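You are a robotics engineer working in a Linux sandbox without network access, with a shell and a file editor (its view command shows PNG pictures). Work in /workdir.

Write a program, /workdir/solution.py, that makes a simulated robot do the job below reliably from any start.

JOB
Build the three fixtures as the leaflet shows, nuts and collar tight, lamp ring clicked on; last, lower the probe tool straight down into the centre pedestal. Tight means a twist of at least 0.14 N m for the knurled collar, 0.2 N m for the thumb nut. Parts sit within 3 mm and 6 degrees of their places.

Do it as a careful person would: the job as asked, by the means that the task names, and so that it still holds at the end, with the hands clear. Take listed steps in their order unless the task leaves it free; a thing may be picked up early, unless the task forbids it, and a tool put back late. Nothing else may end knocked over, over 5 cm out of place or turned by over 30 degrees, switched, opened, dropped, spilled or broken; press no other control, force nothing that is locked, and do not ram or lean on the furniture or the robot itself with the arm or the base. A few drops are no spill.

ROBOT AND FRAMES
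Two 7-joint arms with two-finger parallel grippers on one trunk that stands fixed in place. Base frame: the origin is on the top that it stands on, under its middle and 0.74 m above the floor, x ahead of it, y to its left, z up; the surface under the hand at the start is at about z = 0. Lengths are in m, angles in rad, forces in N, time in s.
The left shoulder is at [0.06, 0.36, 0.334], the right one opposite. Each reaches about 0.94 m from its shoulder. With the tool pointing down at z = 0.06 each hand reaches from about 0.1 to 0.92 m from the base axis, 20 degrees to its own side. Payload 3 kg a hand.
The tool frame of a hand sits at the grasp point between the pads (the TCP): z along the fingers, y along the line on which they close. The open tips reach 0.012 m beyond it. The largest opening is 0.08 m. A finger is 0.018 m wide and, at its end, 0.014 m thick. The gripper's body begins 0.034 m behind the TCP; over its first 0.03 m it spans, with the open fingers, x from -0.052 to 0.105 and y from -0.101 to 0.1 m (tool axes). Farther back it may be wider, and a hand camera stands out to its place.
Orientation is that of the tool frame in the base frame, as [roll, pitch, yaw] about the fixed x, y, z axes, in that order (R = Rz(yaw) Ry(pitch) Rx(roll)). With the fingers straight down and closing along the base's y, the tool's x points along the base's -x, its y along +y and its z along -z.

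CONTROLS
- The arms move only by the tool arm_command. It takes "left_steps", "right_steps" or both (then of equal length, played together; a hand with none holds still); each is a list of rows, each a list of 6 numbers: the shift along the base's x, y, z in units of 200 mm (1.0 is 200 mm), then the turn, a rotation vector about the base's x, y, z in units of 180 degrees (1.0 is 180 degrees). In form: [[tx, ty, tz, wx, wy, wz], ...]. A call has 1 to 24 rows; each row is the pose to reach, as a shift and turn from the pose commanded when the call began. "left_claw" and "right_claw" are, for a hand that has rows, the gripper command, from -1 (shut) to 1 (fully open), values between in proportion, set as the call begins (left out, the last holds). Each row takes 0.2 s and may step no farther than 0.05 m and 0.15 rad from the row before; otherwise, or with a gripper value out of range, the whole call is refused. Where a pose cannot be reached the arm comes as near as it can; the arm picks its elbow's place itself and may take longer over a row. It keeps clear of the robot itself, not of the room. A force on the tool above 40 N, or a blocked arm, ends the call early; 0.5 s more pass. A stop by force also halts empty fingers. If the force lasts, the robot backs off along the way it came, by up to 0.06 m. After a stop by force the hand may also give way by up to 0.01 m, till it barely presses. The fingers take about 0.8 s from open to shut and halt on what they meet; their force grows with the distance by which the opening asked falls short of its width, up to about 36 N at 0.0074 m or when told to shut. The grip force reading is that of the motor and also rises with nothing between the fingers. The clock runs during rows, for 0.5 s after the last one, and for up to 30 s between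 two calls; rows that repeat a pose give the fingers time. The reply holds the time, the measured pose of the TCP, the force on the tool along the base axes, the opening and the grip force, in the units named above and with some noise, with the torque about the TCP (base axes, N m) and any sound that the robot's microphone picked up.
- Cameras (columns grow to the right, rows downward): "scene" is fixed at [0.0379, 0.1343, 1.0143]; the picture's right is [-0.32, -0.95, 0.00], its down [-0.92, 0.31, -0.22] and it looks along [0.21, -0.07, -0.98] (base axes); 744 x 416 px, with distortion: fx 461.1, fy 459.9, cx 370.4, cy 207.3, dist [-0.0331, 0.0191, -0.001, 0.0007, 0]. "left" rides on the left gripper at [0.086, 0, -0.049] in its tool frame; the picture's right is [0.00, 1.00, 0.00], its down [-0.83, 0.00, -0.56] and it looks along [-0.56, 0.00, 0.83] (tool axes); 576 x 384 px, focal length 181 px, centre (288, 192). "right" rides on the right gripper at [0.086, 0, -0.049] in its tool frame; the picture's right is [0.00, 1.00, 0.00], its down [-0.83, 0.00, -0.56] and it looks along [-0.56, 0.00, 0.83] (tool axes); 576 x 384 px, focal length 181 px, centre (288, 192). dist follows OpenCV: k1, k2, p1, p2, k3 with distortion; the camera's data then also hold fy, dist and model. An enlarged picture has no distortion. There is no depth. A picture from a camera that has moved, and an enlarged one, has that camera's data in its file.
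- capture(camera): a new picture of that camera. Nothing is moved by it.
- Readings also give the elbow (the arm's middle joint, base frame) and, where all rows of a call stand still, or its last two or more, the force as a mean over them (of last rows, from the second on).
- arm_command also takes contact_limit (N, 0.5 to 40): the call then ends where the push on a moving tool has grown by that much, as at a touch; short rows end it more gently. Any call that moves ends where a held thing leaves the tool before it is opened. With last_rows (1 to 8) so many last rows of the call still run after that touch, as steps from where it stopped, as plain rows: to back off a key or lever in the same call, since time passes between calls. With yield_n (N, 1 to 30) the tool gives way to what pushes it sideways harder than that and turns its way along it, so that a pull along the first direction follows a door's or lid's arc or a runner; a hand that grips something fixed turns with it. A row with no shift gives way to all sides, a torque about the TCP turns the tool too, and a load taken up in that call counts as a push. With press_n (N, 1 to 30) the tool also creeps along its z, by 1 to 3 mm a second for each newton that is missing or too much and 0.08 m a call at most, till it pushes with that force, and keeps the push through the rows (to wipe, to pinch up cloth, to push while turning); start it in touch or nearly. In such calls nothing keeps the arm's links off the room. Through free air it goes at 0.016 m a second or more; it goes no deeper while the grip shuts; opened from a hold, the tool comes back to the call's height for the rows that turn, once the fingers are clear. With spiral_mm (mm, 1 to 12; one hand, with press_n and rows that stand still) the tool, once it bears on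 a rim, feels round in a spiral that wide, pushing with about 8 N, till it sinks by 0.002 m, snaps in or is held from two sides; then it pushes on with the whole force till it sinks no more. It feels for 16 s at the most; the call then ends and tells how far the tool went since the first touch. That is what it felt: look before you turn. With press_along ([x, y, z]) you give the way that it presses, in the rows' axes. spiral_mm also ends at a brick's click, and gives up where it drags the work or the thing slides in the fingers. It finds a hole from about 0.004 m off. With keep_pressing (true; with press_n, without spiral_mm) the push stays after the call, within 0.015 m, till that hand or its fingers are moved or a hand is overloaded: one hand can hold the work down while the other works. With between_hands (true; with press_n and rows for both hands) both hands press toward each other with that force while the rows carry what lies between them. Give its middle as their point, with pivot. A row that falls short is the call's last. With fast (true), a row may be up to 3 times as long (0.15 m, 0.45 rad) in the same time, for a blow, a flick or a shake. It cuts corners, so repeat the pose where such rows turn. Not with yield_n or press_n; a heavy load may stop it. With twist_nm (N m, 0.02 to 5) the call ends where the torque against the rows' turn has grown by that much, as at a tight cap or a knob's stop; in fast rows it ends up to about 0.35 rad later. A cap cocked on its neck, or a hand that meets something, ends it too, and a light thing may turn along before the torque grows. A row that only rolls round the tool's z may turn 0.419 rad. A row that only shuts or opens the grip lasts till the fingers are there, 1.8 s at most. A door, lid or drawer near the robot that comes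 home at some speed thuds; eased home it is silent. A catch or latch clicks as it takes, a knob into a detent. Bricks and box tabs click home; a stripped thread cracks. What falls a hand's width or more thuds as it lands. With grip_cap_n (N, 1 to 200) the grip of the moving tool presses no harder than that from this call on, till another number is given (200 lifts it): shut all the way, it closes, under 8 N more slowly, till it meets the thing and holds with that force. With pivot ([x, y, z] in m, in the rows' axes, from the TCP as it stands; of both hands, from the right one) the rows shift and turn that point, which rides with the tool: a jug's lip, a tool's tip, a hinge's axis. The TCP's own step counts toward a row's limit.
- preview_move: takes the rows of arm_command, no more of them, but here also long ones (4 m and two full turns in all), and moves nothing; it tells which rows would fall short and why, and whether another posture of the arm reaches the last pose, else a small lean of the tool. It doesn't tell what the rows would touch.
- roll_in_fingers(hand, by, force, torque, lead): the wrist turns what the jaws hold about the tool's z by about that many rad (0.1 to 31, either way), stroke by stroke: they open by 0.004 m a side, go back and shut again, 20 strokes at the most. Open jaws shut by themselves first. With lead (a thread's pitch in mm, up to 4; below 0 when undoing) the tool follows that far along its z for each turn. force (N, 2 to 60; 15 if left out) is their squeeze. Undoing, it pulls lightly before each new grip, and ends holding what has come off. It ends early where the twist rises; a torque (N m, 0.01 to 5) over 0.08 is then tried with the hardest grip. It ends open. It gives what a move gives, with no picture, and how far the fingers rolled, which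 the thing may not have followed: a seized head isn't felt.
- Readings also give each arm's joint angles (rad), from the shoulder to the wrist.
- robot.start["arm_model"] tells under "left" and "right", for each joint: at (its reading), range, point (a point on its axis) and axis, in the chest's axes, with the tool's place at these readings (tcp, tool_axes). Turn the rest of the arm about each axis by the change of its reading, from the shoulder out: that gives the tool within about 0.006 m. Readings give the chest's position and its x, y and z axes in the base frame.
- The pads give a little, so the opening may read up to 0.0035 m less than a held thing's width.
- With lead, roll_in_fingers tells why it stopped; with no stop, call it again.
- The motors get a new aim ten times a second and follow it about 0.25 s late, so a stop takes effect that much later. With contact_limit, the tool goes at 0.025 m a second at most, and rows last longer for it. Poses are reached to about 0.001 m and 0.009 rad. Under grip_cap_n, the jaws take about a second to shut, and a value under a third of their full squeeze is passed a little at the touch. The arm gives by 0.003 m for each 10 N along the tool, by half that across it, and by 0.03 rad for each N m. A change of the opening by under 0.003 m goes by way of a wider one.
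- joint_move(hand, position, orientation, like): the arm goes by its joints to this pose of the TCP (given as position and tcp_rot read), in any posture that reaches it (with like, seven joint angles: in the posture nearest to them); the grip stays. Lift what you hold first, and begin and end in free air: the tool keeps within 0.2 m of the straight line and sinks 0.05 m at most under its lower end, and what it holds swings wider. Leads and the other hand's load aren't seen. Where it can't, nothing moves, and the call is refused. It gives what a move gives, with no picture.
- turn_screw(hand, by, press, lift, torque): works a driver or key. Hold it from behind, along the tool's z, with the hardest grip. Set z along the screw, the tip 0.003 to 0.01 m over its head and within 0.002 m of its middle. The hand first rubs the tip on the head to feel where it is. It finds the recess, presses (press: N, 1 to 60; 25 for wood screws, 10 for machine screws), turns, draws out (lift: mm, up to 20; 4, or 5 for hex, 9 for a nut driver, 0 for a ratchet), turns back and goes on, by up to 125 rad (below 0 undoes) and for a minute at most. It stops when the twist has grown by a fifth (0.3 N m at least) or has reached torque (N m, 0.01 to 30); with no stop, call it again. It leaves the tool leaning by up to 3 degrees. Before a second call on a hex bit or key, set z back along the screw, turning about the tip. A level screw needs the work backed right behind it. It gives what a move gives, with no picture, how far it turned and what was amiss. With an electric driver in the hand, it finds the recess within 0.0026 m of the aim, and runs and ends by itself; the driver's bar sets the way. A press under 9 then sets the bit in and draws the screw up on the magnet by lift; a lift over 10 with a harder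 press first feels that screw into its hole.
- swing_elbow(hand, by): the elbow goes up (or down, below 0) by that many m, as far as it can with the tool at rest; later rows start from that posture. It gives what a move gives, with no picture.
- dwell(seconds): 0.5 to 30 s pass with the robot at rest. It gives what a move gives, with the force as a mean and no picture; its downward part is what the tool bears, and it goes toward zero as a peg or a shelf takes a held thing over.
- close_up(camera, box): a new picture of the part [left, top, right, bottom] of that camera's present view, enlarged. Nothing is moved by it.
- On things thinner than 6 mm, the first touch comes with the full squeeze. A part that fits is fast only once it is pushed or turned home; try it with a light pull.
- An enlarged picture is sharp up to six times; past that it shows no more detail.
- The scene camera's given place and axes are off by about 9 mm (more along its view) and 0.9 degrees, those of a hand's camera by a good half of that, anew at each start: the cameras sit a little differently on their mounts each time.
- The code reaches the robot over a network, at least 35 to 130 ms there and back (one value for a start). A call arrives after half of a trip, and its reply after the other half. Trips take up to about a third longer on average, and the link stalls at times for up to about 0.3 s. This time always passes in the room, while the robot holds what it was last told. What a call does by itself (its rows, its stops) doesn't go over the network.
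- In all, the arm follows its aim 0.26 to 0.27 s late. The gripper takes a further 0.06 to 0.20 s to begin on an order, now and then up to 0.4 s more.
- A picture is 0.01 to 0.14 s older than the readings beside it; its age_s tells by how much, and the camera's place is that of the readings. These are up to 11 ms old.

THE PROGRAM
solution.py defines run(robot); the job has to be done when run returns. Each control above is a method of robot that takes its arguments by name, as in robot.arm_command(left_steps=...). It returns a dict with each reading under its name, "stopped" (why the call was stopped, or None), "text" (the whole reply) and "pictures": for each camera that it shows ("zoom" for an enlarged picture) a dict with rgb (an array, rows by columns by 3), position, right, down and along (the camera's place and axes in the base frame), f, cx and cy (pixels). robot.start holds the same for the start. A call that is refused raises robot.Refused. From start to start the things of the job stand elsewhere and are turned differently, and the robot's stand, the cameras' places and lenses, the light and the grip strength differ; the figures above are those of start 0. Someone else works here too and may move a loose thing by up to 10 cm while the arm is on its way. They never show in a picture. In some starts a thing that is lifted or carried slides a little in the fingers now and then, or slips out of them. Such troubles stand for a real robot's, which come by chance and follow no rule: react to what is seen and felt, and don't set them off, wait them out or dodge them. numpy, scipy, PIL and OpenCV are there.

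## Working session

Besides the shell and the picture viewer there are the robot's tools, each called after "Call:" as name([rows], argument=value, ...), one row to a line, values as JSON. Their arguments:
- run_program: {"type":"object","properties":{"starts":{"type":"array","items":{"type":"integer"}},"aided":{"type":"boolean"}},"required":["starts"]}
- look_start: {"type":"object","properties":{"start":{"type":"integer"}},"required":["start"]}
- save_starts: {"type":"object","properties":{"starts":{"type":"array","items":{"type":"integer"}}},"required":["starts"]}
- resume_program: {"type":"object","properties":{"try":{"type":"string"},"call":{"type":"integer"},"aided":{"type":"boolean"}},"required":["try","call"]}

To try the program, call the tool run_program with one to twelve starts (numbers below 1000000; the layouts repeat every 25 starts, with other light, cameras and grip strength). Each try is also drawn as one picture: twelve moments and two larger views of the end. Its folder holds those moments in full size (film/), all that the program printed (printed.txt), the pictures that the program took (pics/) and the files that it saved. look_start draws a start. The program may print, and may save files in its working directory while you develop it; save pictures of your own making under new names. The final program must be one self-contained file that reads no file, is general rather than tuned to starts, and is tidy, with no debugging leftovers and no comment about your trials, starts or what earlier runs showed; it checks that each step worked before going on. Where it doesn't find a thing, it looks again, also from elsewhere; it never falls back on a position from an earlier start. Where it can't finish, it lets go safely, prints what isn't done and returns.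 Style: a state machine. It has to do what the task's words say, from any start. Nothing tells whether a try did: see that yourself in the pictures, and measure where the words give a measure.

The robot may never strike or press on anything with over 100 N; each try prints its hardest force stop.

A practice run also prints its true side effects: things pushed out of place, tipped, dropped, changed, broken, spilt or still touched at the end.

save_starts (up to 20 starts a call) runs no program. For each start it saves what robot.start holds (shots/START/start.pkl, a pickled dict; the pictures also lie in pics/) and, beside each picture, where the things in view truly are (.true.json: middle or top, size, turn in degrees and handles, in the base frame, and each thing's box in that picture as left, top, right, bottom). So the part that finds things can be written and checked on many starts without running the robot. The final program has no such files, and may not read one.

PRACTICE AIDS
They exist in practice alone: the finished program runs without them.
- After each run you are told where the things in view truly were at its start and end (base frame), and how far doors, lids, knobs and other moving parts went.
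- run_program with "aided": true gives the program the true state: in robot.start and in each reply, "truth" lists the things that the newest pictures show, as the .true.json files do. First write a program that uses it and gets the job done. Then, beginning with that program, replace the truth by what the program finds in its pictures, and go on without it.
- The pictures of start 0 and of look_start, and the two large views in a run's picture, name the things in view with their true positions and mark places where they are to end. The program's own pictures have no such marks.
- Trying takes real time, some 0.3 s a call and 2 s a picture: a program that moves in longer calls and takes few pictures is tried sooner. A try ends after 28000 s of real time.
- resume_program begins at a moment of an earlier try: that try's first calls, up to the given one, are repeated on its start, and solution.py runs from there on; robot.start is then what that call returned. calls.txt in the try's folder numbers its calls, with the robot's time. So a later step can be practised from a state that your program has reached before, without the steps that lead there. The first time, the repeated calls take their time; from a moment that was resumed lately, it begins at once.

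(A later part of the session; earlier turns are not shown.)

```bash
cd /workdir && ls runs/054_start94 | head -30 && cat ls1 && cat runs/054_start94/log.txt | cut -c1-220 | head -150
```

```text
calls.txt
film
film.png
log.txt
pics
printed.txt
solution.py
#!/bin/bash
# one line per step: what happened
python3 - "$@" <<'E'
import re,sys
for d in sys.argv[1:]:
    print('==',d); cur=None; out=''; ns=0
    for l in open(d+'/log.txt'):
        m=re.match(r'S(\d+) #(\d+) (\w+) (.*?) real (\d+) ?(.*)',l)
        if m:
            if m[3]!='SEARCH' and ns: out+=' search×%d'%ns; ns=0
            if m[3]=='NEXT_STEP': out+='\nS%s %ss %s:'%(m[1],m[5],m[4])
            elif m[3]=='APPROACH': out+=' %s%s'%(m[6].split()[-1].lower(),m[6][0].upper())
            elif m[3]=='SEARCH': ns+=1
            elif m[3]=='INSPECT': out+=' insp'
            elif m[3]=='GIVE_UP': out+=' GIVEUP(S%s)'%m[1]
        elif 'DROP' in l: out+=' DROP(%s)'%','.join('%.0f'%float(x) for x in re.findall(r'-?[\d.]+',l))
        elif l.startswith('PRINT') and 'Not done' not in l and 'Stopped' not in l: out+=' [%s]'%re.sub(r'it |the ','',l.split(': ',1)[1].strip())[:22]
        elif 'passed its limit' in l: out+=' 40N!'
        elif 'spiral' in l: out+=' spiral'
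        elif 'REFUSED' in l: out+=' refused'
        elif 'Traceback' in l: out+=' CRASH'
    print('\n'.join(x for x in out.split('\n') if x and not re.fullmatch(r'S\d+ \d+s [a-z ]*:( insp)?( fetch[LR])?( seat[LR])?',x)))
E
S1 #0 SURVEY rotary base real 0 
   #1 t3 l10   -> (375.1 268.2 285.7 y0.1 t20.0) o80.1 F[-1.1, -0.2, 0.7] T[0.01, 0.03, -0.01] q[0.0,-0.4,0.2,2.6,0.2,1.3,0.1] 
   #7 t6 r12   -> (373.8 -270.5 283.4 y0.2 t19.9) o79.9 F[-0.2, 0.3, 1.1] T[-0.05, 0.01, 0.03] q[0.2,-0.4,-0.0,2.6,0.1,1.3,0.2] 
S2 #12 CALIBRATE rotary base real 17 
   #13 t12 r0 joint_move  -> (359.9 -640.5 279.9 y-19.8 t0.0) o79.9 F[-0.3, 0.4, -0.1] T[0.01, 0.02, 0.03] q[-0.7,-0.3,-0.0,2.6,-0.0,0.9,-0.4] 
   #14 t13 r2   -> (359.9 -640.2 280.0 y-19.8 t0.1) o79.9 F[-0.3, -0.9, -0.2] T[0.0, 0.01, 0.02] q[-0.7,-0.3,-0.0,2.6,-0.0,0.9,-0.4] 
   #15 t15 l11   -> (309.2 72.3 114.9 y1.2 t0.2) o80.1 F[-0.1, 0.5, -0.9] T[-0.02, 0.02, -0.01] q[0.1,-0.0,0.8,2.8,0.0,0.4,0.9] 
   #17 t17 l6   -> (307.8 -45.2 114.8 y-8.3 t0.1) o80.1 F[0.3, 0.3, 0.2] T[0.0, 0.0, -0.02] q[0.3,0.3,0.7,2.5,-0.4,0.5,1.1] 
   #19 t21 l16   -> (308.0 -45.0 114.6 y-108.5 t0.3) o80.1 F[0.9, 0.8, 0.3] T[-0.02, -0.01, -0.01] q[-0.1,0.4,1.0,2.4,-0.7,0.6,-0.4] 
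   #21 t25 l16   -> (308.6 -44.0 114.8 y151.6 t0.1) o80.1 F[0.1, 0.5, -0.5] T[0.01, -0.01, -0.01] q[-0.3,0.7,1.2,2.4,-1.0,0.8,-1.9] 
   #23 t28 l14   -> (308.2 -165.0 114.8 y-124.7 t0.3) o80.1 F[0.5, -0.3, -0.1] T[0.01, -0.01, 0.02] q[0.3,0.7,0.9,2.1,-0.8,0.8,-0.6] 
   #25 t30 l2   -> (307.0 -164.6 195.3 y-124.7 t0.4) o80.1 F[0.3, 0.5, -0.6] T[-0.04, 0.03, 0.05] q[0.1,0.5,1.1,2.1,-0.6,0.9,-0.6] 
   #26 t31 l2   -> (307.2 -164.6 196.4 y-124.7 t0.3) o80.1 F[0.0, 0.0, 0.4] T[-0.02, 0.03, -0.04] q[0.1,0.5,1.1,2.1,-0.6,0.9,-0.6] 
   #27 t33 l0 joint_move  -> (307.8 -165.4 199.9 y-64.7 t0.1) o80.1 F[-0.5, 0.4, -0.1] T[0.03, -0.01, 0.02] q[1.1,0.3,0.0,2.1,-0.0,0.8,0.0] 
   #28 t36 l0 joint_move  -> (550.5 267.0 254.3 y-22.6 t0.4) o80.1 F[0.8, 1.0, -0.1] T[-0.02, -0.03, 0.02] q[0.3,-0.0,-0.2,2.3,-0.0,0.8,-0.2] 
   #29 t38 l0 joint_move  -> (359.6 640.6 279.9 y20.0 t0.3) o80.1 F[0.1, -0.1, 0.1] T[0.01, -0.01, 0.0] q[-0.7,-0.3,-0.0,2.6,-0.0,0.9,-0.4] 
   #30 t39 l2   -> (360.1 640.3 279.9 y19.9 t0.3) o80.1 F[-0.9, -0.1, -0.3] T[-0.02, -0.04, 0.01] q[-0.7,-0.3,-0.0,2.6,-0.0,0.9,-0.4] 
   #31 t44 r19   -> (310.1 -170.7 115.2 y-12.8 t0.2) o79.9 F[0.5, 1.0, 0.4] T[0.03, -0.01, -0.04] q[-0.0,-0.2,0.8,3.0,0.5,0.4,0.5] 
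   #33 t46 r6   -> (309.2 -49.7 116.3 y0.8 t0.2) o79.9 F[-0.5, -0.4, -0.2] T[0.05, 0.04, 0.03] q[-0.2,0.0,1.0,2.7,-0.1,0.4,0.9] 
   #35 t50 r16   -> (310.1 -50.3 115.1 y101.2 t0.1) o79.9 F[0.8, 0.0, 1.1] T[0.0, 0.02, -0.04] q[-0.4,0.1,1.3,2.7,-0.3,0.4,-0.7] 
   #37 t53 r16   -> (310.4 -51.0 114.9 y-159.1 t0.1) o79.9 F[0.2, 0.5, -0.9] T[-0.01, -0.03, 0.0] q[-0.7,0.4,1.4,2.7,-0.9,0.6,-2.0] 
   #39 t57 r14   -> (309.3 69.0 114.5 y119.8 t0.1) o79.9 F[0.0, -0.5, 0.0] T[-0.01, -0.01, -0.02] q[0.1,0.4,0.9,2.4,-0.6,0.6,-0.6] 
   #41 t58 r2   -> (307.7 69.7 192.9 y119.7 t0.2) o79.9 F[1.1, 0.1, 0.6] T[0.03, -0.04, -0.01] q[-0.2,0.2,1.2,2.4,-0.3,0.7,-0.8] 
S3 #41 SURVEY rotary base real 69 
   #42 t64 r24   -> (470.5 -370.1 293.4 y0.3 t29.9) o79.9 F[-0.6, -0.2, 0.2] T[-0.01, -0.02, 0.01] q[-1.0,-0.1,1.0,2.2,0.0,1.5,-0.1] 
   #48 t67 l12   -> (469.0 369.0 294.4 y0.0 t30.0) o80.1 F[0.0, 0.0, -0.7] T[-0.02, 0.01, 0.03] q[-0.4,-0.1,0.4,2.2,0.0,1.5,-0.0] 
S4 #53 CALIBRATE rotary base real 88 
   #54 t72 r2   -> (470.4 -370.3 293.4 y0.3 t29.9) o79.9 F[-0.1, 0.4, 0.3] T[-0.03, 0.04, -0.02] q[-1.0,-0.1,1.0,2.2,0.0,1.5,-0.1] 
   #55 t74 r0 joint_move  -> (470.2 -370.8 295.0 y-1.6 t0.1) o79.9 F[0.3, 0.5, 0.0] T[-0.06, 0.02, 0.01] q[-0.0,-0.4,0.0,2.6,0.0,1.0,0.0] 
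   #56 t76 r0 joint_move  -> (359.8 -640.3 280.1 y-20.1 t0.1) o79.9 F[-0.3, 0.0, 1.0] T[0.0, 0.02, 0.01] q[-0.7,-0.3,-0.0,2.6,-0.0,0.9,-0.4] 
   #57 t77 r2   -> (360.0 -640.0 280.2 y-20.1 t0.1) o79.9 F[-0.2, 0.6, 0.7] T[-0.02, 0.0, 0.0] q[-0.7,-0.3,-0.0,2.6,-0.0,0.9,-0.4] 
   #58 t80 l14   -> (309.6 72.3 114.5 y1.2 t0.0) o80.1 F[-0.8, -0.3, 0.6] T[0.01, -0.01, 0.01] q[-0.2,-0.0,1.0,2.8,0.1,0.4,0.8] 
   #60 t82 l6   -> (308.8 -47.1 115.0 y-8.1 t0.1) o80.1 F[-0.1, -0.2, -0.7] T[-0.04, -0.01, 0.0] q[0.1,0.3,0.9,2.5,-0.5,0.5,1.3] 
   #62 t86 l16   -> (310.9 -46.9 115.3 y-108.5 t0.1) o80.1 F[1.0, 0.8, 0.7] T[0.04, 0.0, 0.01] q[-0.2,0.5,1.2,2.4,-0.9,0.7,-0.3] 
   #64 t90 l16   -> (310.2 -46.7 114.5 y151.8 t0.2) o80.1 F[-0.7, -0.2, -0.3] T[-0.04, 0.03, -0.02] q[-0.4,0.8,1.3,2.4,-1.1,0.9,-1.9] 
   #66 t94 l14   -> (311.7 -167.2 115.1 y-124.7 t0.2) o80.1 F[-0.3, 0.2, -0.1] T[-0.01, 0.0, 0.0] q[0.1,0.8,1.0,2.0,-0.9,0.9,-0.5] 
   #68 t95 l2   -> (313.1 -167.7 194.0 y-124.6 t0.3) o80.1 F[-0.2, -0.1, 0.3] T[0.06, 0.0, -0.03] q[0.0,0.7,1.2,2.0,-0.8,1.0,-0.5] 
   #69 t96 l2   -> (312.7 -167.8 193.8 y-124.7 t0.2) o80.1 F[0.2, 0.3, 0.4] T[0.0, 0.02, -0.02] q[0.0,0.7,1.2,2.0,-0.8,1.0,-0.6] 
   #70 t98 l0 joint_move  -> (289.2 -149.0 130.6 y-97.1 t9.3) o80.1 F[0.2, -1.1, 0.6] T[0.01, -0.03, 0.0] q[0.6,0.5,0.6,2.1,-0.4,0.9,-0.3] 
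   #71 t100 l0 joint_move  -> (311.1 -167.2 199.8 y-64.4 t0.1) o80.1 F[0.1, 0.3, -0.3] T[-0.01, -0.01, 0.02] q[1.1,0.3,0.0,2.1,-0.0,0.8,0.0] 
   #72 t102 l0 joint_move  -> (552.2 267.4 255.3 y-22.5 t0.4) o80.1 F[0.5, -0.5, 0.3] T[0.06, -0.02, 0.01] q[0.3,-0.0,-0.1,2.3,-0.0,0.8,-0.2] 
   #73 t105 l0 joint_move  -> (359.7 640.2 279.7 y20.1 t0.3) o80.1 F[-1.0, -0.1, 0.0] T[0.03, 0.02, 0.0] q[-0.7,-0.3,-0.0,2.6,-0.0,0.9,-0.4] 
   #74 t106 l2   -> (360.1 639.9 279.7 y20.0 t0.2) o80.1 F[-0.1, -0.1, 0.5] T[0.0, -0.02, 0.02] q[-0.7,-0.3,-0.0,2.6,-0.0,0.9,-0.4] 
   #75 t110 r19   -> (311.2 -171.6 114.3 y-13.1 t0.2) o79.9 F[-0.4, -0.3, -0.4] T[0.01, 0.01, -0.03] q[-0.0,-0.2,0.8,3.0,0.5,0.4,0.5] 
   #77 t112 r6   -> (310.5 -51.6 116.2 y1.2 t0.2) o79.9 F[0.6, 1.0, 0.4] T[0.02, 0.01, 0.01] q[-0.2,0.0,1.0,2.7,-0.1,0.4,0.9] 
   #79 t116 r16   -> (310.6 -50.3 114.8 y101.2 t0.1) o79.9 F[0.0, -0.1, 0.0] T[0.0, -0.02, -0.01] q[-0.5,0.1,1.3,2.7,-0.3,0.4,-0.6] 
   #81 t120 r16   -> (310.2 -50.2 114.4 y-158.9 t0.2) o79.9 F[-0.4, -0.5, 0.6] T[-0.01, -0.02, -0.01] q[-0.7,0.5,1.4,2.7,-0.9,0.6,-2.0] 
   #83 t123 r14   -> (310.9 69.5 115.0 y120.0 t0.2) o79.9 F[0.5, 0.3, -0.4] T[-0.02, -0.01, 0.02] q[0.1,0.4,0.9,2.4,-0.6,0.6,-0.6] 
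   #85 t125 r2   -> (310.3 68.7 194.3 y120.1 t0.1) o79.9 F[-0.4, 0.2, -0.2] T[0.01, -0.01, 0.02] q[-0.2,0.2,1.3,2.4,-0.3,0.7,-0.8] 
S5 #85 SURVEY rotary base real 147 
   #86 t130 r23   -> (393.4 -121.2 283.3 y-0.0 t20.0) o79.9 F[-0.7, 0.6, -0.4] T[-0.03, -0.01, 0.02] q[-1.5,0.4,2.1,2.4,-0.1,1.2,0.7] 
   #92 t135 l18   -> (394.6 118.5 284.9 y0.2 t20.1) o80.1 F[0.5, -0.4, 0.6] T[0.0, -0.03, -0.01] q[-0.1,-0.2,0.7,2.3,0.3,1.3,0.4] 
S6 #97 CALIBRATE rotary base real 165 
   #98 t139 r2   -> (393.5 -121.2 283.4 y-0.0 t20.0) o79.9 F[-0.1, -1.4, -0.3] T[-0.01, 0.03, 0.02] q[-1.5,0.4,2.1,2.4,-0.1,1.2,0.7] 
   #99 t142 r0 joint_move  -> (375.4 -147.4 172.3 y16.5 t24.3) o79.9 F[0.0, 0.2, -0.2] T[-0.01, 0.05, 0.02] q[-0.4,0.0,1.1,2.5,-0.1,1.1,0.4] 
   #100 t144 r0 joint_move  -> (393.9 -120.7 284.5 y35.8 t0.1) o79.9 F[-1.0, -0.4, -0.7] T[0.01, -0.03, 0.0] q[0.6,-0.4,0.0,2.6,0.0,0.9,-0.0] 
   #101 t146 r0 joint_move  -> (469.4 -387.3 281.9 y8.2 t0.3) o79.9 F[-0.2, 0.3, 0.3] T[0.04, 0.02, 0.0] q[-0.1,-0.4,-0.0,2.6,0.0,0.9,-0.2] 
   #102 t148 r0 joint_move  -> (359.8 -640.3 280.3 y-20.2 t0.0) o79.9 F[0.5, -0.5, -0.6] T[0.01, 0.02, 0.03] q[-0.7,-0.3,-0.0,2.6,-0.0,0.9,-0.4] 
   #103 t149 r2   -> (359.9 -640.3 280.3 y-20.1 t0.0) o79.9 F[0.1, -0.3, 0.1] T[0.01, 0.01, -0.01] q[-0.7,-0.3,-0.0,2.6,-0.0,0.9,-0.4] 
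   #104 t152 l9   -> (308.9 73.4 114.3 y1.0 t0.1) o80.1 F[0.1, 0.5, 0.2] T[-0.03, 0.02, 0.0] q[-0.3,-0.0,1.1,2.8,0.1,0.4,0.8] 
   #106 t153 l6   -> (310.6 -45.4 115.3 y-8.4 t0.1) o80.1 F[-1.2, 0.8, 0.5] T[-0.01, -0.01, -0.03] q[0.0,0.3,0.9,2.5,-0.5,0.5,1.3] 
   #108 t157 l16   -> (308.8 -47.1 115.4 y-108.6 t0.3) o80.1 F[0.2, 0.6, -0.8] T[0.01, -0.01, -0.01] q[-0.2,0.6,1.2,2.4,-0.9,0.7,-0.3] 
   #110 t161 l16   -> (308.8 -46.3 115.7 y151.4 t0.1) o80.1 F[0.1, -0.2, -0.9] T[-0.01, -0.01, -0.04] q[-0.4,0.8,1.3,2.4,-1.1,0.9,-1.9] 
   #112 t165 l14   -> (309.2 -166.7 115.1 y-124.6 t0.1) o80.1 F[-0.3, 1.0, 0.7] T[0.01, -0.02, -0.01] q[0.1,0.8,1.0,2.0,-0.9,0.9,-0.5] 
   #114 t166 l2   -> (306.3 -167.6 195.7 y-124.7 t0.1) o80.1 F[0.1, 0.0, 0.2] T[0.0, 0.0, -0.01] q[0.0,0.7,1.2,2.0,-0.8,1.0,-0.5] 
   #115 t167 l2   -> (306.1 -167.6 195.4 y-124.6 t0.1) o80.1 F[0.3, 0.4, 0.5] T[0.01, 0.0, 0.0] q[0.0,0.7,1.2,2.0,-0.8,1.0,-0.5] 
   #116 t169 l0 joint_move  -> (283.9 -147.5 128.6 y-97.1 t9.8) o80.1 F[0.6, -0.4, 0.0] T[-0.01, -0.04, 0.03] q[0.6,0.5,0.6,2.1,-0.4,0.9,-0.3] 
   #117 t171 l0 joint_move  -> (309.6 -167.1 200.5 y-64.7 t0.2) o80.1 F[-0.1, -0.6, -0.1] T[0.0, 0.03, -0.01] q[1.1,0.3,0.0,2.1,-0.0,0.8,0.0] 
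   #118 t173 l0 joint_move  -> (551.5 267.4 255.2 y-22.3 t0.1) o80.1 F[-0.2, -0.7, -0.2] T[-0.03, 0.0, 0.0] q[0.3,-0.0,-0.1,2.3,-0.0,0.9,-0.2] 
   #119 t176 l0 joint_move  -> (359.7 640.2 280.2 y20.1 t0.4) o80.1 F[-0.4, 0.5, 0.4] T[0.04, 0.01, -0.01] q[-0.7,-0.3,-0.0,2.6,-0.0,0.9,-0.4] 
   #120 t177 l2   -> (360.1 640.0 280.2 y20.1 t0.3) o80.1 F[-0.3, 0.7, 0.6] T[0.01, 0.0, -0.02] q[-0.7,-0.3,-0.0,2.6,-0.0,0.9,-0.4] 
   #121 t181 r19   -> (308.5 -170.9 115.9 y-12.9 t0.2) o79.9 F[-0.8, -0.5, -0.6] T[-0.04, 0.01, -0.02] q[-0.0,-0.2,0.8,3.0,0.5,0.4,0.5] 
   #123 t183 r6   -> (312.4 -51.9 114.2 y1.1 t0.1) o79.9 F[1.0, -0.3, -0.9] T[0.0, -0.02, 0.02] q[-0.2,0.1,1.0,2.7,-0.1,0.4,1.0] 
   #125 t187 r16   -> (310.0 -50.4 115.3 y101.0 t0.1) o79.9 F[-0.4, 0.0, 0.5] T[0.0, 0.0, 0.01] q[-0.5,0.1,1.3,2.7,-0.3,0.4,-0.6] 
   #127 t191 r16   -> (310.8 -50.4 114.8 y-158.9 t0.2) o79.9 F[0.1, 0.6, 0.0] T[0.0, 0.0, -0.02] q[-0.7,0.5,1.4,2.7,-0.9,0.6,-2.0] 
   #129 t194 r14   -> (311.1 68.5 114.4 y119.8 t0.2) o79.9 F[0.8, -0.2, 0.0] T[0.02, -0.01, 0.0] q[0.0,0.4,0.9,2.4,-0.6,0.6,-0.6] 
   #131 t196 r2   -> (310.3 67.1 196.5 y119.8 t0.2) o79.9 F[0.5, 0.0, 0.0] T[0.01, 0.0, 0.02] q[-0.3,0.2,1.3,2.4,-0.3,0.7,-0.8] 
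S7 #131 SURVEY rotary base real 227 
S8 #131 GIVE_UP rotary base real 227 
PRINT Stopped at the rotary base: the base plate was not made out.
PRINT Not done: rotary base, pedestal block, nest base, first thumb nut, second thumb nut, chrome barrel, steel plate, brass core, blue ring, spring contact, green cell, pedestal barrel, knurled collar, lamp ring, reader
S9 #131 RETIRE rotary base real 227 
   #132 t197 r2   -> (310.1 66.8 196.4 y119.8 t0.2) o79.9 F[-0.5, -0.2, 0.9] T[0.01, 0.03, 0.0] q[-0.3,0.2,1.3,2.4,-0.3,0.7,-0.8] 
   #133 t198 r0 joint_move  -> (307.7 59.5 173.5 y89.9 t3.4) o79.9 F[0.9, -0.7, -0.1] T[0.0, 0.01, -0.01] q[0.4,0.1,0.7,2.4,-0.2,0.7,-0.4] 
   #134 t200 r0 joint_move  -> (310.6 68.5 200.4 y59.7 t0.2) o79.9 F[-0.9, 0.3, -0.2] T[0.0, 0.0, -0.01] q[0.9,0.0,0.1,2.4,-0.0,0.7,0.0] 
   #135 t203 r0 joint_move  -> (510.9 -296.7 245.1 y19.6 t0.6) o79.9 F[-0.5, 0.0, 0.5] T[-0.02, 0.01, 0.01] q[0.1,-0.2,0.0,2.5,-0.0,0.8,-0.2] 
   #136 t205 r0 joint_move  -> (359.9 -640.4 279.8 y-19.8 t0.1) o79.9 F[0.1, -0.4, -0.3] T[0.02, -0.04, 0.0] q[-0.7,-0.3,-0.0,2.6,-0.0,0.9,-0.4] 
   #137 t206 r2   -> (360.0 -640.4 279.7 y-19.7 t0.1) o79.9 F[-0.8, -0.1, 0.7] T[-0.01, -0.05, 0.02] q[-0.7,-0.3,-0.0,2.6,-0.0,0.9,-0.4] 
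```

```bash
cd /workdir && cat src/g_job.py | sed -n 1,330p
```

```text
# ---------------------------------------------------------------- the job

State = Enum("State", "SURVEY CALIBRATE MAP NEXT_STEP SEARCH INSPECT PLAN APPROACH DRAG GRASP CARRY TAKE RECOVER "
                      "ALIGN INSERT SCREW TIGHTEN CLICK RELEASE CHECK GIVE_UP RETIRE DONE")

# Camera places (x, y to the arm's own side, z) and leans from which an arm overlooks its half of the table.
LOOKOUTS = (((0.31, 0.27, 0.36), 20 * DEG), ((0.42, 0.37, 0.38), 30 * DEG), ((0.33, 0.12, 0.36), 20 * DEG))
TILES = [(left, top, left + 207, top + 138) for left in (81, 288) for top in (0, 138)]
# The order in which things are looked for, and the side of the table that is tried first.
INVENTORY = ((PARTS_RACK, 0), (TOOL_RACK, 1), (NUTS[0], 0), (NUTS[1], 1), (BLUE_RING, 0), (LAMP_RING, 0), (HOUSING, 1),
             (PEDESTAL, 1), (NEST, 1), (ROTARY, 0), (STEEL, 0), (STAND, 0), (CELL, 0), (COLLAR, 0))
# Half the side of a patch of table that is searched at once, and the middles of the patches that cover the table.
PATCH = 0.13
PATCHES = np.array(list(product((0.13, 0.36, 0.54), (-0.48, -0.24, 0, 0.24, 0.48), [0])))
# The share of its edges that confirms a part in one close view, and in two; and the fewest edge points that count.
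SURE, LIKELY, FEWEST = 0.76, 0.57, 80
# By how much a carry may bend to the side, to stay low and over the free table.
BOWS = (0, 0.04, -0.04, 0.08, -0.08, 0.12, -0.12, 0.16, -0.16)
# How far the key turns in the core's slot before it takes the core along.
SLOT_PLAY = 6 * DEG
# The threads' pitch, and by how much each tightening stroke may exceed the twist that is asked for.
PITCH, TWIST_MARGINS = 1 * MM, [0.08] * 8 + [0.03] * 4
# How many setbacks, and how many plans in all, one step may take.
SETBACKS, ROUNDS = 12, 60


class Job:
    """The state machine. Each state is the method of its name and returns the next state."""

    def __init__(self, robot):
        self.link = Link(robot)
        self.arms = [Arm(self.link, hand) for hand in HANDS]
        self.scene = Scene(self.arms)
        self.lookouts, self.tiles, self.overviews = iter(LOOKOUTS), {}, {}
        self.done, self.failures, self.rounds, self.fastened, self.problem = 0, 0, 0, False, ""
        self.chosen, self.held, self.unreachable, self.inspected, self.skew = None, None, [], False, 0.0
        self.patches, self.hints, self.leads, self.spots = [], [], [], []

    def run(self, state=State.SURVEY):
        while state is not State.DONE:
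            state = self.enter(state)

    def enter(self, state):
        try:
            return getattr(self, state.name.lower())()
        except self.link.robot.Refused as refusal:
            self.problem = f"a call was refused ({refusal})"
            return {State.GIVE_UP: State.RETIRE, State.RETIRE: State.DONE}.get(state, State.GIVE_UP)

    @property
    def step(self):
        return STEPS[self.done]

    @property
    def part(self):
        return self.step.part

    @property
    def arm(self):
        return self.chosen.arm

    def retry(self, problem, state):
        """Notes a setback and goes on in that state, unless there have been too many."""
        print(f"{self.part.name}: {problem}")
        self.failures, self.problem = self.failures + 1, problem
        return state if self.failures < SETBACKS else State.GIVE_UP

    def seek(self, centre=None):
        """Takes the part off the map and starts a search: round the centre with either arm, then all over the table."""
        known = self.scene.things.pop(self.part, None)
        self.hints, self.leads, self.spots = [self.scene.seat(self.step)] + ([known.pose] if known else []), [], []
        centre = (self.hints[-1].p if centre is None else centre) * [1, 1, 0]
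        patches = sorted(PATCHES + self.scene.centre, key=lambda patch: np.linalg.norm(patch - centre))
        self.patches = [(centre, 0), (centre, 1)] + [(patch, rank) for rank in (0, 1) for patch in patches]
        return State.SEARCH

    # ------------------------------------------------------------ moving and looking

    def travel(self, arm, *path, opening=None, rest=2):
        """Goes up, across and down to the first pose, ready for the others. Returns why it was stopped, or None."""
        load = (self.part, self.held) if self.held and arm is self.arm else None
        if abs(arm.joints[2]) > 0.8 and not load:
            self.untangle(arm)
        ways = [(True, BOWS), (True, [0]), (False, [0])] if load else [(False, [0]), (True, [0]), (True, BOWS)]
        for number, (gentle, bows) in enumerate(ways * 2):
            if number == len(ways) and not (self.sidestep(arm, load) or not load and self.unwind(arm)):
                break
            joints = arm.upright if gentle else arm.joints
            route = self.scene.route(arm, arm.aim, joints, list(path), max(arm.opening, opening or 0), load, bows)
            if route is None:
                continue
            stopped = np.linalg.norm(route.up[-1].p - arm.aim.p) > 2 * MM and arm.move(*route.up, speed=0.12)
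            if not stopped and gentle:
                stopped = arm.glide(route.down[0], route.joints_up, route.joints_over, route.bow)
            elif not stopped:
                stopped = arm.swing(route.down[0], route.joints_over)
            if not stopped and (len(path) == 1 or arm.can_follow(*route.down[1:], *path[1:])):
                return arm.move(*route.down[1:], opening=opening, rest=rest)
            if stopped and stopped != NO_WAY:
                return stopped
        return NO_WAY

    def untangle(self, arm):
        """Brings an elbow that has wandered to the side upright again, with the hand well above the table."""
        for back in (0, 0.05, 0.1):
            point = np.r_[arm.aim.p[:2], max(arm.aim.p[2], 0.2)] - [back, 0, 0]
            route = self.scene.route(arm, arm.aim, arm.joints, [hand_pose(point, arm.bearing(point))], arm.opening)
            if route and not (arm.move(*route.up, speed=0.12) or arm.swing(route.down[0], route.joints_over)):
                return

    def unwind(self, arm):
        """Turns a hand whose last joint is at an end back, as far as there is room. Returns whether it did."""
        poses, points = arm.unwinding(), self.scene.obstacles(near=arm.aim.p)
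        free = list(takewhile(lambda pose: room(pose, arm.opening, points) > 2 * MM, poses))
        return len(poses) > 3 and len(free) > 1 and not arm.move(*free)

    def sidestep(self, arm, load):
        """Takes a hand that is close to the mast or the other arm a step into the open. Returns whether it did."""
        clear, apart = self.scene.clearance(arm.opening, load), arm.apart(arm.aim)
        paths = [[arm.aim.shifted(UP * rise + turn(UP * way * DEG)[:, 0] * length) for length in (0, 0.05)]
                 for rise, way in product((0.005, 0.02, 0.06, 0.1), range(0, 360, 45))]
        for path in sorted(paths, key=lambda path: path[1].p[2] / 4 - arm.apart(path[1])) if apart < 0.1 else ():
            if arm.apart(path[1]) > apart + 0.02 and all(map(clear, path)) and arm.can_follow(*path):
                return not arm.move(*path, speed=0.1)
        return False

    def park(self, arm):
        rest = hand_pose((0.36, 0.64 * arm.side, 0.28), 20 * DEG * arm.side)
        return self.travel(arm, rest, rest=0) if np.linalg.norm(arm.pose.p - rest.p) > 0.01 else None

    def make_way(self, arm):
        """Parks the other arm. Returns why that was stopped, or None."""
        return self.park(self.arms[arm is self.arms[0]])

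    def overlook(self, place, lean):
        """Pictures of each arm's half of the table from one of the lookouts."""
        for arm in sorted(self.arms, key=lambda arm: -arm.side * self.scene.centre[1]):
            pose = arm.eye_at(self.scene.centre + np.multiply(place, (1, arm.side, 1)), 0, lean)
            arm.move(arm.pose.shifted(UP * max(0.33 - arm.pose.p[2], 0)), pose, rest=3)
            self.tiles[arm], self.overviews[arm] = [arm.shoot(window) for window in TILES], arm.shoot()
            arm.shots.append(self.overviews[arm])

    def scan(self, arm, spot):
        """Views of the patch of table round the spot."""
        way, corners = spot - arm.base, np.array([(-1, -1, 0), (-1, 1, 0), (1, -1, 0), (1, 1, 0)]) * (PATCH + self.part.size) / 2
        far, clear = np.linalg.norm(way), self.scene.clearance(FULL_OPENING + 0.04)
        for radius in np.arange(np.clip(far, 0.22, max(far - 0.12, 0.36)), 0.2, -0.06):
            pose = arm.eye_at(arm.base + unit(way) * radius + UP * 0.3, arm.bearing(spot), 25 * DEG)
            if arm.apart(pose) > 0.03 and clear(pose) and not (self.make_way(arm) or self.travel(arm, pose, opening=FULL_OPENING, rest=3)):
                return self.masked([arm.view(arm.look(spot + middle + corners)) for middle in corners])
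        return []

    def masked(self, views):
        return [masked(view, self.part, self.scene.others(self.part), self.scene.fittings) for view in views]

    def spot(self, kind, arm):
        """Looks for a thing in the arm's newest overview and enters it in the scene."""
        zone = self.scene.centre[:2] + [(0.08, 0), (0.57, 0.52 * arm.side)]
        finder = find_rack if kind in (PARTS_RACK, TOOL_RACK, STAND) else find_loose
        others = self.scene.others(kind, *{STAND: [STEEL], STEEL: [STAND]}.get(kind, ()))
        fit = finder(kind, [arm.view(shot) for shot in self.tiles[arm]], zone, others)
        if fit:
            self.scene[kind] = fit.pose
            for part, u, z in SLOTS.get(kind, ()):
                self.scene[part] = fit.pose * Pose((u * MM, 0, z * MM))
        return bool(fit)

    def sight(self, arm, *things, margin=6 * MM):
        """A close view of these things (kind, pose)."""
        points = np.vstack([pose.to_world(kind.skin[::5]) for kind, pose in things])
        return arm.view(arm.look(np.vstack([points + offset for offset in step_grid((margin, margin), (margin, margin), 0)])))

    def refine(self, kind, guess, views, shift, also=()):
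        """The pose of a resting thing that may be so far from the guess."""
        views = [view.behind(self.scene.blockers(kind, guess.p) + list(also)) for view in views]
        swing = min(shift / kind.reach, 6 * DEG) if kind.period or guess.tilt > 30 * DEG else 0
        steps = step_grid((shift, 0.75 * MM), (shift, 0.75 * MM), 0, 0, 0, swing and (swing, 1.5 * DEG))
        spread = [shift, shift, 0.15 * MM, 0.003, 0.003, swing]
        return search_shape(kind.shape, guess, views, steps, spread, pivot=guess.to_world(kind.middle), keep=2)

    def recognise(self, guesses, views, shift):
        """The best fit of the part near one of the guesses, of which the first is the likeliest."""
        fits = [self.refine(self.part, guess, views, shift) for guess in guesses]
        return max(fits, key=lambda fit: fit.evidence + 0.02 * fit.count * (fit is fits[0]))

    def slanted(self, guess, views):
        """The fit of the part if it lies on or against another thing."""
        start = Pose.level(guess.p, guess.yaw) if guess.tilt < 30 * DEG else guess
        return find_slanted(self.part, start.shifted(UP * 4 * MM), views, 7.5 * MM, 24 * DEG, 6)

    def in_hand(self, view):
        """The held part's fit."""
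        guess, shape, frame = view.hand * self.held, self.part.shape, (view.hand.R, view.hand.p)
        spread = np.array([0.5 * MM, 0.25 * MM, 0.3 * MM, 0.004, 0.01, 0.004 * bool(self.part.period)])
        firm = fit_shape(shape, guess, [view], spread, 1.2 * MM, *frame)
        steps = step_grid((4 * MM, MM), 0, (8 * MM, MM), 0, (12 * DEG, 3 * DEG), 0)
        slid = search_shape(shape, guess, [view], steps, spread * [2, 1, 10, 1, 6, 1], *frame)
        return slid if slid.support > firm.support + 0.25 else firm

    def in_both_views(self, guess, views):
        """The fit of a part that one hand holds up to the other."""
        hand = self.arm.pose
        steps = step_grid((6 * MM, 1.5 * MM), (1.5 * MM, 1.5 * MM), (6 * MM, 1.5 * MM), 0, (16 * DEG, 4 * DEG), 0)
        return search_shape(self.part.shape, guess, views, steps, [2 * MM, MM, 2 * MM, 0.02, 0.06, 0.02], hand.R, hand.p)

    def holding(self):
        return self.chosen.grip.fits(self.arm.opening)

    # ------------------------------------------------------------ getting to know the table

    def place_leaflet(self):
        self.scene[LEAFLET] = find_leaflet([arm.view(shot) for arm, shot in self.overviews.items()], self.scene[BASE_PLATE]).pose

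    def survey(self):
        """Looks over the table from the next lookout, to find the base plate and the leaflet."""
        lookout = next(self.lookouts, None)
        if lookout is None:
            self.problem = "the base plate was not made out"
            return State.GIVE_UP
        centre = self.scene.centre
        self.overlook(*lookout)
        plate = find_plate([arm.view(shot) for arm, shot in self.overviews.items()])
        if plate is None:
            return State.SURVEY
        self.scene[BASE_PLATE] = plate
        if np.linalg.norm(self.scene.centre - centre) > 0.04:
            self.overlook(*lookout)
        self.place_leaflet()
        return State.CALIBRATE

    def calibrate(self):
        plates = []
        for arm in self.arms:
            self.make_way(arm)
            plate, shots = self.scene[BASE_PLATE], []
            row = plate.R[:, 0] * np.sign(plate.R[1, 0]) * arm.side
            for along, roll in ((0.12, 50), (0, 50), (0, -50), (0, -150), (-0.12, -60)):
                point = plate.p + along * row + UP * 0.115
                pose = hand_pose(point, arm.bearing(point) + roll * DEG * arm.side)
                arm.move(*([] if shots else [pose.shifted(UP * 0.06)]), pose, rest=3)
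                shots.append(arm.shoot((156, 62, 420, 238)))
            arm.shots += shots
            arm.match_readings()
            result = calibrate([arm.view(shot) for shot in shots], plate)
            arm.move(arm.pose.shifted(UP * 0.08))
            if result is None:
                return State.SURVEY
            arm.mount, self.scene[BASE_PLATE] = result
            plates.append(result[1])
        self.scene[BASE_PLATE] = Pose.level((plates[0].p + plates[1].p) / 2, plates[0].yaw + wrap(plates[1].yaw - plates[0].yaw) / 2)
        return State.MAP

    def map(self):
        self.place_leaflet()
        for kind, side in INVENTORY:
            if not self.spot(kind, self.arms[side]) and kind is not STAND:
                self.spot(kind, self.arms[1 - side])
        return State.NEXT_STEP

    # ------------------------------------------------------------ fetching a part

    def next_step(self):
        if self.done == len(STEPS):
            return State.RETIRE
        self.failures, self.rounds, self.unreachable, self.inspected = 0, 0, [], False
        self.fastened = not self.step.thread
        if self.part not in self.scene.things:
            return self.seek()
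        return State.INSPECT if self.part is STEEL else State.PLAN

    def search(self):
        """Follows up the next lead, or scans the next patch of table for new ones."""
        part = self.part
        if self.leads:
            self.scene[part] = self.leads.pop(0)
            return State.INSPECT
        if not self.patches:
            self.problem = "it was not found"
            return State.GIVE_UP
        spot, rank = self.patches.pop(0)
        views, rated = self.scan(sorted(self.arms, key=lambda arm: np.linalg.norm(spot - arm.base))[rank], spot), []
        for fit in filter(None, self.sightings(views, spot)) if views else ():
            if fit.support > LIKELY - 0.02 and fit.count > FEWEST and self.scene.on_table(fit.pose.p):
                rated.append((-merit(part, fit, views), fit.pose))
                if rated[-1][0] < -SURE - 0.5:
                    break
        for pose in easiest(rated):
            middle = pose.to_world(part.middle)
            if len(self.leads) < 4 and all(np.linalg.norm(lead.to_world(part.middle) - middle) > 0.012 for lead in self.leads):
                self.leads.append(pose)
        return State.SEARCH

    def sightings(self, views, spot):
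        """Fits of the part in the views of the patch round the spot: where it was, standing, lying, and as a mere shape."""
        part, others = self.part, self.scene.others(*[STAND] * (self.part is STEEL))
        yield from (self.refine(part, hint, views, 3 * MM) for hint in self.hints if np.abs(hint.p - spot)[:2].max() < 1.3 * PATCH)
        zone = spot[:2] + [[-PATCH], [PATCH]]
        yield find_loose(part, views, zone, others)
        yield from propped_fits(part, candidates(part, views, zone, 14 * MM), views, others)
        for rest in part.rests[1:]:
            yield from propped_fits(part, easiest(chain(*(lying_candidates(part, rest, view) for view in views))), views, others)
        for point in strange_spots(part, views, spot, 1.3 * PATCH)[:2]:
            if all(np.linalg.norm(point - old) > 0.015 for old in self.spots):
                self.spots.append(point)
                yield Fit(self.scene.let_down(part, Pose(point)), LIKELY, 2 * FEWEST)

    def inspect(self):
        """Measures the part from two sides, since it may lie at a slant or the other way round."""
        part, guess, views = self.part, self.scene[self.part], []
        middle = guess.to_world(part.middle)
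        for angle, (arm, pose) in product((35 * DEG, 20 * DEG), self.scene.viewpoints(part)):
            if len(views) == 2 or views and unit((pose * CAMERA).p - middle) @ unit(views[0].camera.p - middle) > np.cos(angle):
                continue
            if not (self.make_way(arm) or self.travel(arm, pose, opening=0.04 + CLEARANCE)):
                frame = step_grid((1, 1), (1, 1), 0) @ (pose * CAMERA).R.T * (part.reach + 14 * MM)
                views.append(arm.view(arm.look(middle + frame)))
        fit = self.measure(guess, self.masked(views)) if views else None
        if (fit and fit.support > (LIKELY if len(views) == 2 else SURE - 0.06) and fit.count > FEWEST
                and (fit.support > 0.9 or shows_coat(part, fit.pose, views))):
            self.scene[part], self.patches, self.inspected = fit.pose, [], True
            return State.PLAN
        if not self.patches:
            return self.retry("it is not where it was", self.seek())
        del self.scene.things[part]
        return State.SEARCH

    def measure(self, guess, views):
        """The best fit of the part near the guess. The less orderly it lies, the better the views have to confirm that."""
        part, lying = self.part, self.scene.let_down(self.part, guess)
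        aloft = part.lowest(guess) > -MM and np.abs(lying.to_world(part.skin) - guess.to_world(part.skin)).max() > MM
```

```bash
cd /workdir && grep -n "^def calibrate" -A48 src/*.py | cut -d- -f2- | cut -c1-190; ls runs/054_start94/pics | head -80; cat ld.py
```

```text
src/d_find.py:289:def calibrate(views, plate):
290-    """Where the camera sits on its mount and where the base plate lies, from views of the plate's lines."""
291-    sets = []
292-    for view in views:
293-        steps = step_grid((18 * MM, 1.5 * MM), (18 * MM, 1.5 * MM), (8 * MM, 4 * MM), 0, 0, 0)
294-        fit = search_shape(BASE_PLATE.shape, plate, [view], steps, [0.01, 0.01, 0.01, 0.02, 0.02, 0.03], pivot=view.hand.p * [1, 1, 0])
295-        if fit.support > 0.45:
296-            edges = Edges(BASE_PLATE.shape, fit.pose, view, MM, 3 * MM)
297-            edges.match(0.5 * MM)
298-            edges.weight *= (np.abs(edges.errors(fit.pose)) < 0.4 * MM) * np.where(edges.owners > 0, 1, 0.1)
299-            sets.append(edges)
300-    if len(sets) < len(views) - 1:
301-        return None
302-    spread = np.array([8 * MM] * 3 + [DEG] * 3 + [20 * MM, 20 * MM, 0.2 * MM, 0.1 * DEG, 0.1 * DEG, 3 * DEG])
303-
304-    def placed(x):
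305-        return CAMERA * Pose(x[:3], turn(x[3:6])), nudged(plate, x[6:], np.eye(3), plate.p)
306-
307-    def errors(x):
308-        mount, pose = placed(x)
309-        misses = [e.errors(pose, e.view.hand * mount) * e.weight / np.linalg.norm(e.weight) for e in sets]
310-        return np.r_[np.concatenate(misses) / (0.12 * MM), x / spread]
311-
312-    solved = least_squares(errors, np.zeros(12), x_scale=spread)
313-    return placed(solved.x)
314-
315-
000_left.json
000_left.png
000_right.json
000_right.png
000_scene.json
000_scene.png
002_zoom.json
002_zoom.png
003_zoom.json
003_zoom.png
004_zoom.json
004_zoom.png
005_zoom.json
005_zoom.png
006_left.json
006_left.png
009_zoom.json
009_zoom.png
010_zoom.json
010_zoom.png
011_zoom.json
011_zoom.png
012_zoom.json
012_zoom.png
013_right.json
013_right.png
018_zoom.json
018_zoom.png
021_zoom.json
021_zoom.png
023_zoom.json
023_zoom.png
026_zoom.json
026_zoom.png
028_zoom.json
028_zoom.png
039_zoom.json
039_zoom.png
041_zoom.json
041_zoom.png
044_zoom.json
044_zoom.png
046_zoom.json
046_zoom.png
049_zoom.json
049_zoom.png
053_zoom.json
053_zoom.png
054_zoom.json
054_zoom.png
055_zoom.json
055_zoom.png
056_zoom.json
056_zoom.png
057_right.json
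057_right.png
059_zoom.json
059_zoom.png
060_zoom.json
060_zoom.png
061_zoom.json
061_zoom.png
062_zoom.json
062_zoom.png
063_left.json
063_left.png
071_zoom.json
071_zoom.png
074_zoom.json
074_zoom.png
076_zoom.json
076_zoom.png
079_zoom.json
079_zoom.png
081_zoom.json
081_zoom.png
093_zoom.json
093_zoom.png
095_zoom.json
095_zoom.png
from dev import *
import io
_KINDS = {k.name: k for k in [BASE_PLATE, LEAFLET, PARTS_RACK, TOOL_RACK, STAND] + [s.part for s in STEPS]}
class _U(pickle.Unpickler):
    def persistent_load(s, i):
        return _KINDS[i[1]] if i[0] == 'kind' else None if i[0] == 'link' else State[i[1]] if i[0] == 'state' else Purpose[i[1]] if i[0] == 'purpose' else globals()[i[1]]
def ldp(f):
    r=_U(open(f,'rb')).load()
    if 'state' in os.path.basename(f):
        job=r[1]; old=job['scene']; job['scene']=Scene(job['arms'])
        for k,t in old.things.items(): job['scene'][k]=t.pose
        for a in job['arms']: a.other_arm=a.shoulder * [1, -1, 0] + [0.05, -0.03 * a.side, 0]
    return r
def ldfit(f):
    kind, guess, pose, vs = ldp(f); views=[]
    for d in vs:
        v=View.__new__(View); v.__dict__.update(d); v.smooth=v.smooth.astype(np.float32); views.append(v)
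    return kind, guess, pose, views
_ldfit=ldfit
def ldfit(f):
    kind,guess,pose,views=_ldfit(f)
    for v in views:
        v.fields={}
        if not hasattr(v,'known') or v.known is None: v.known=np.zeros(v.size[::-1],np.float32)
    return kind,guess,pose,views
```

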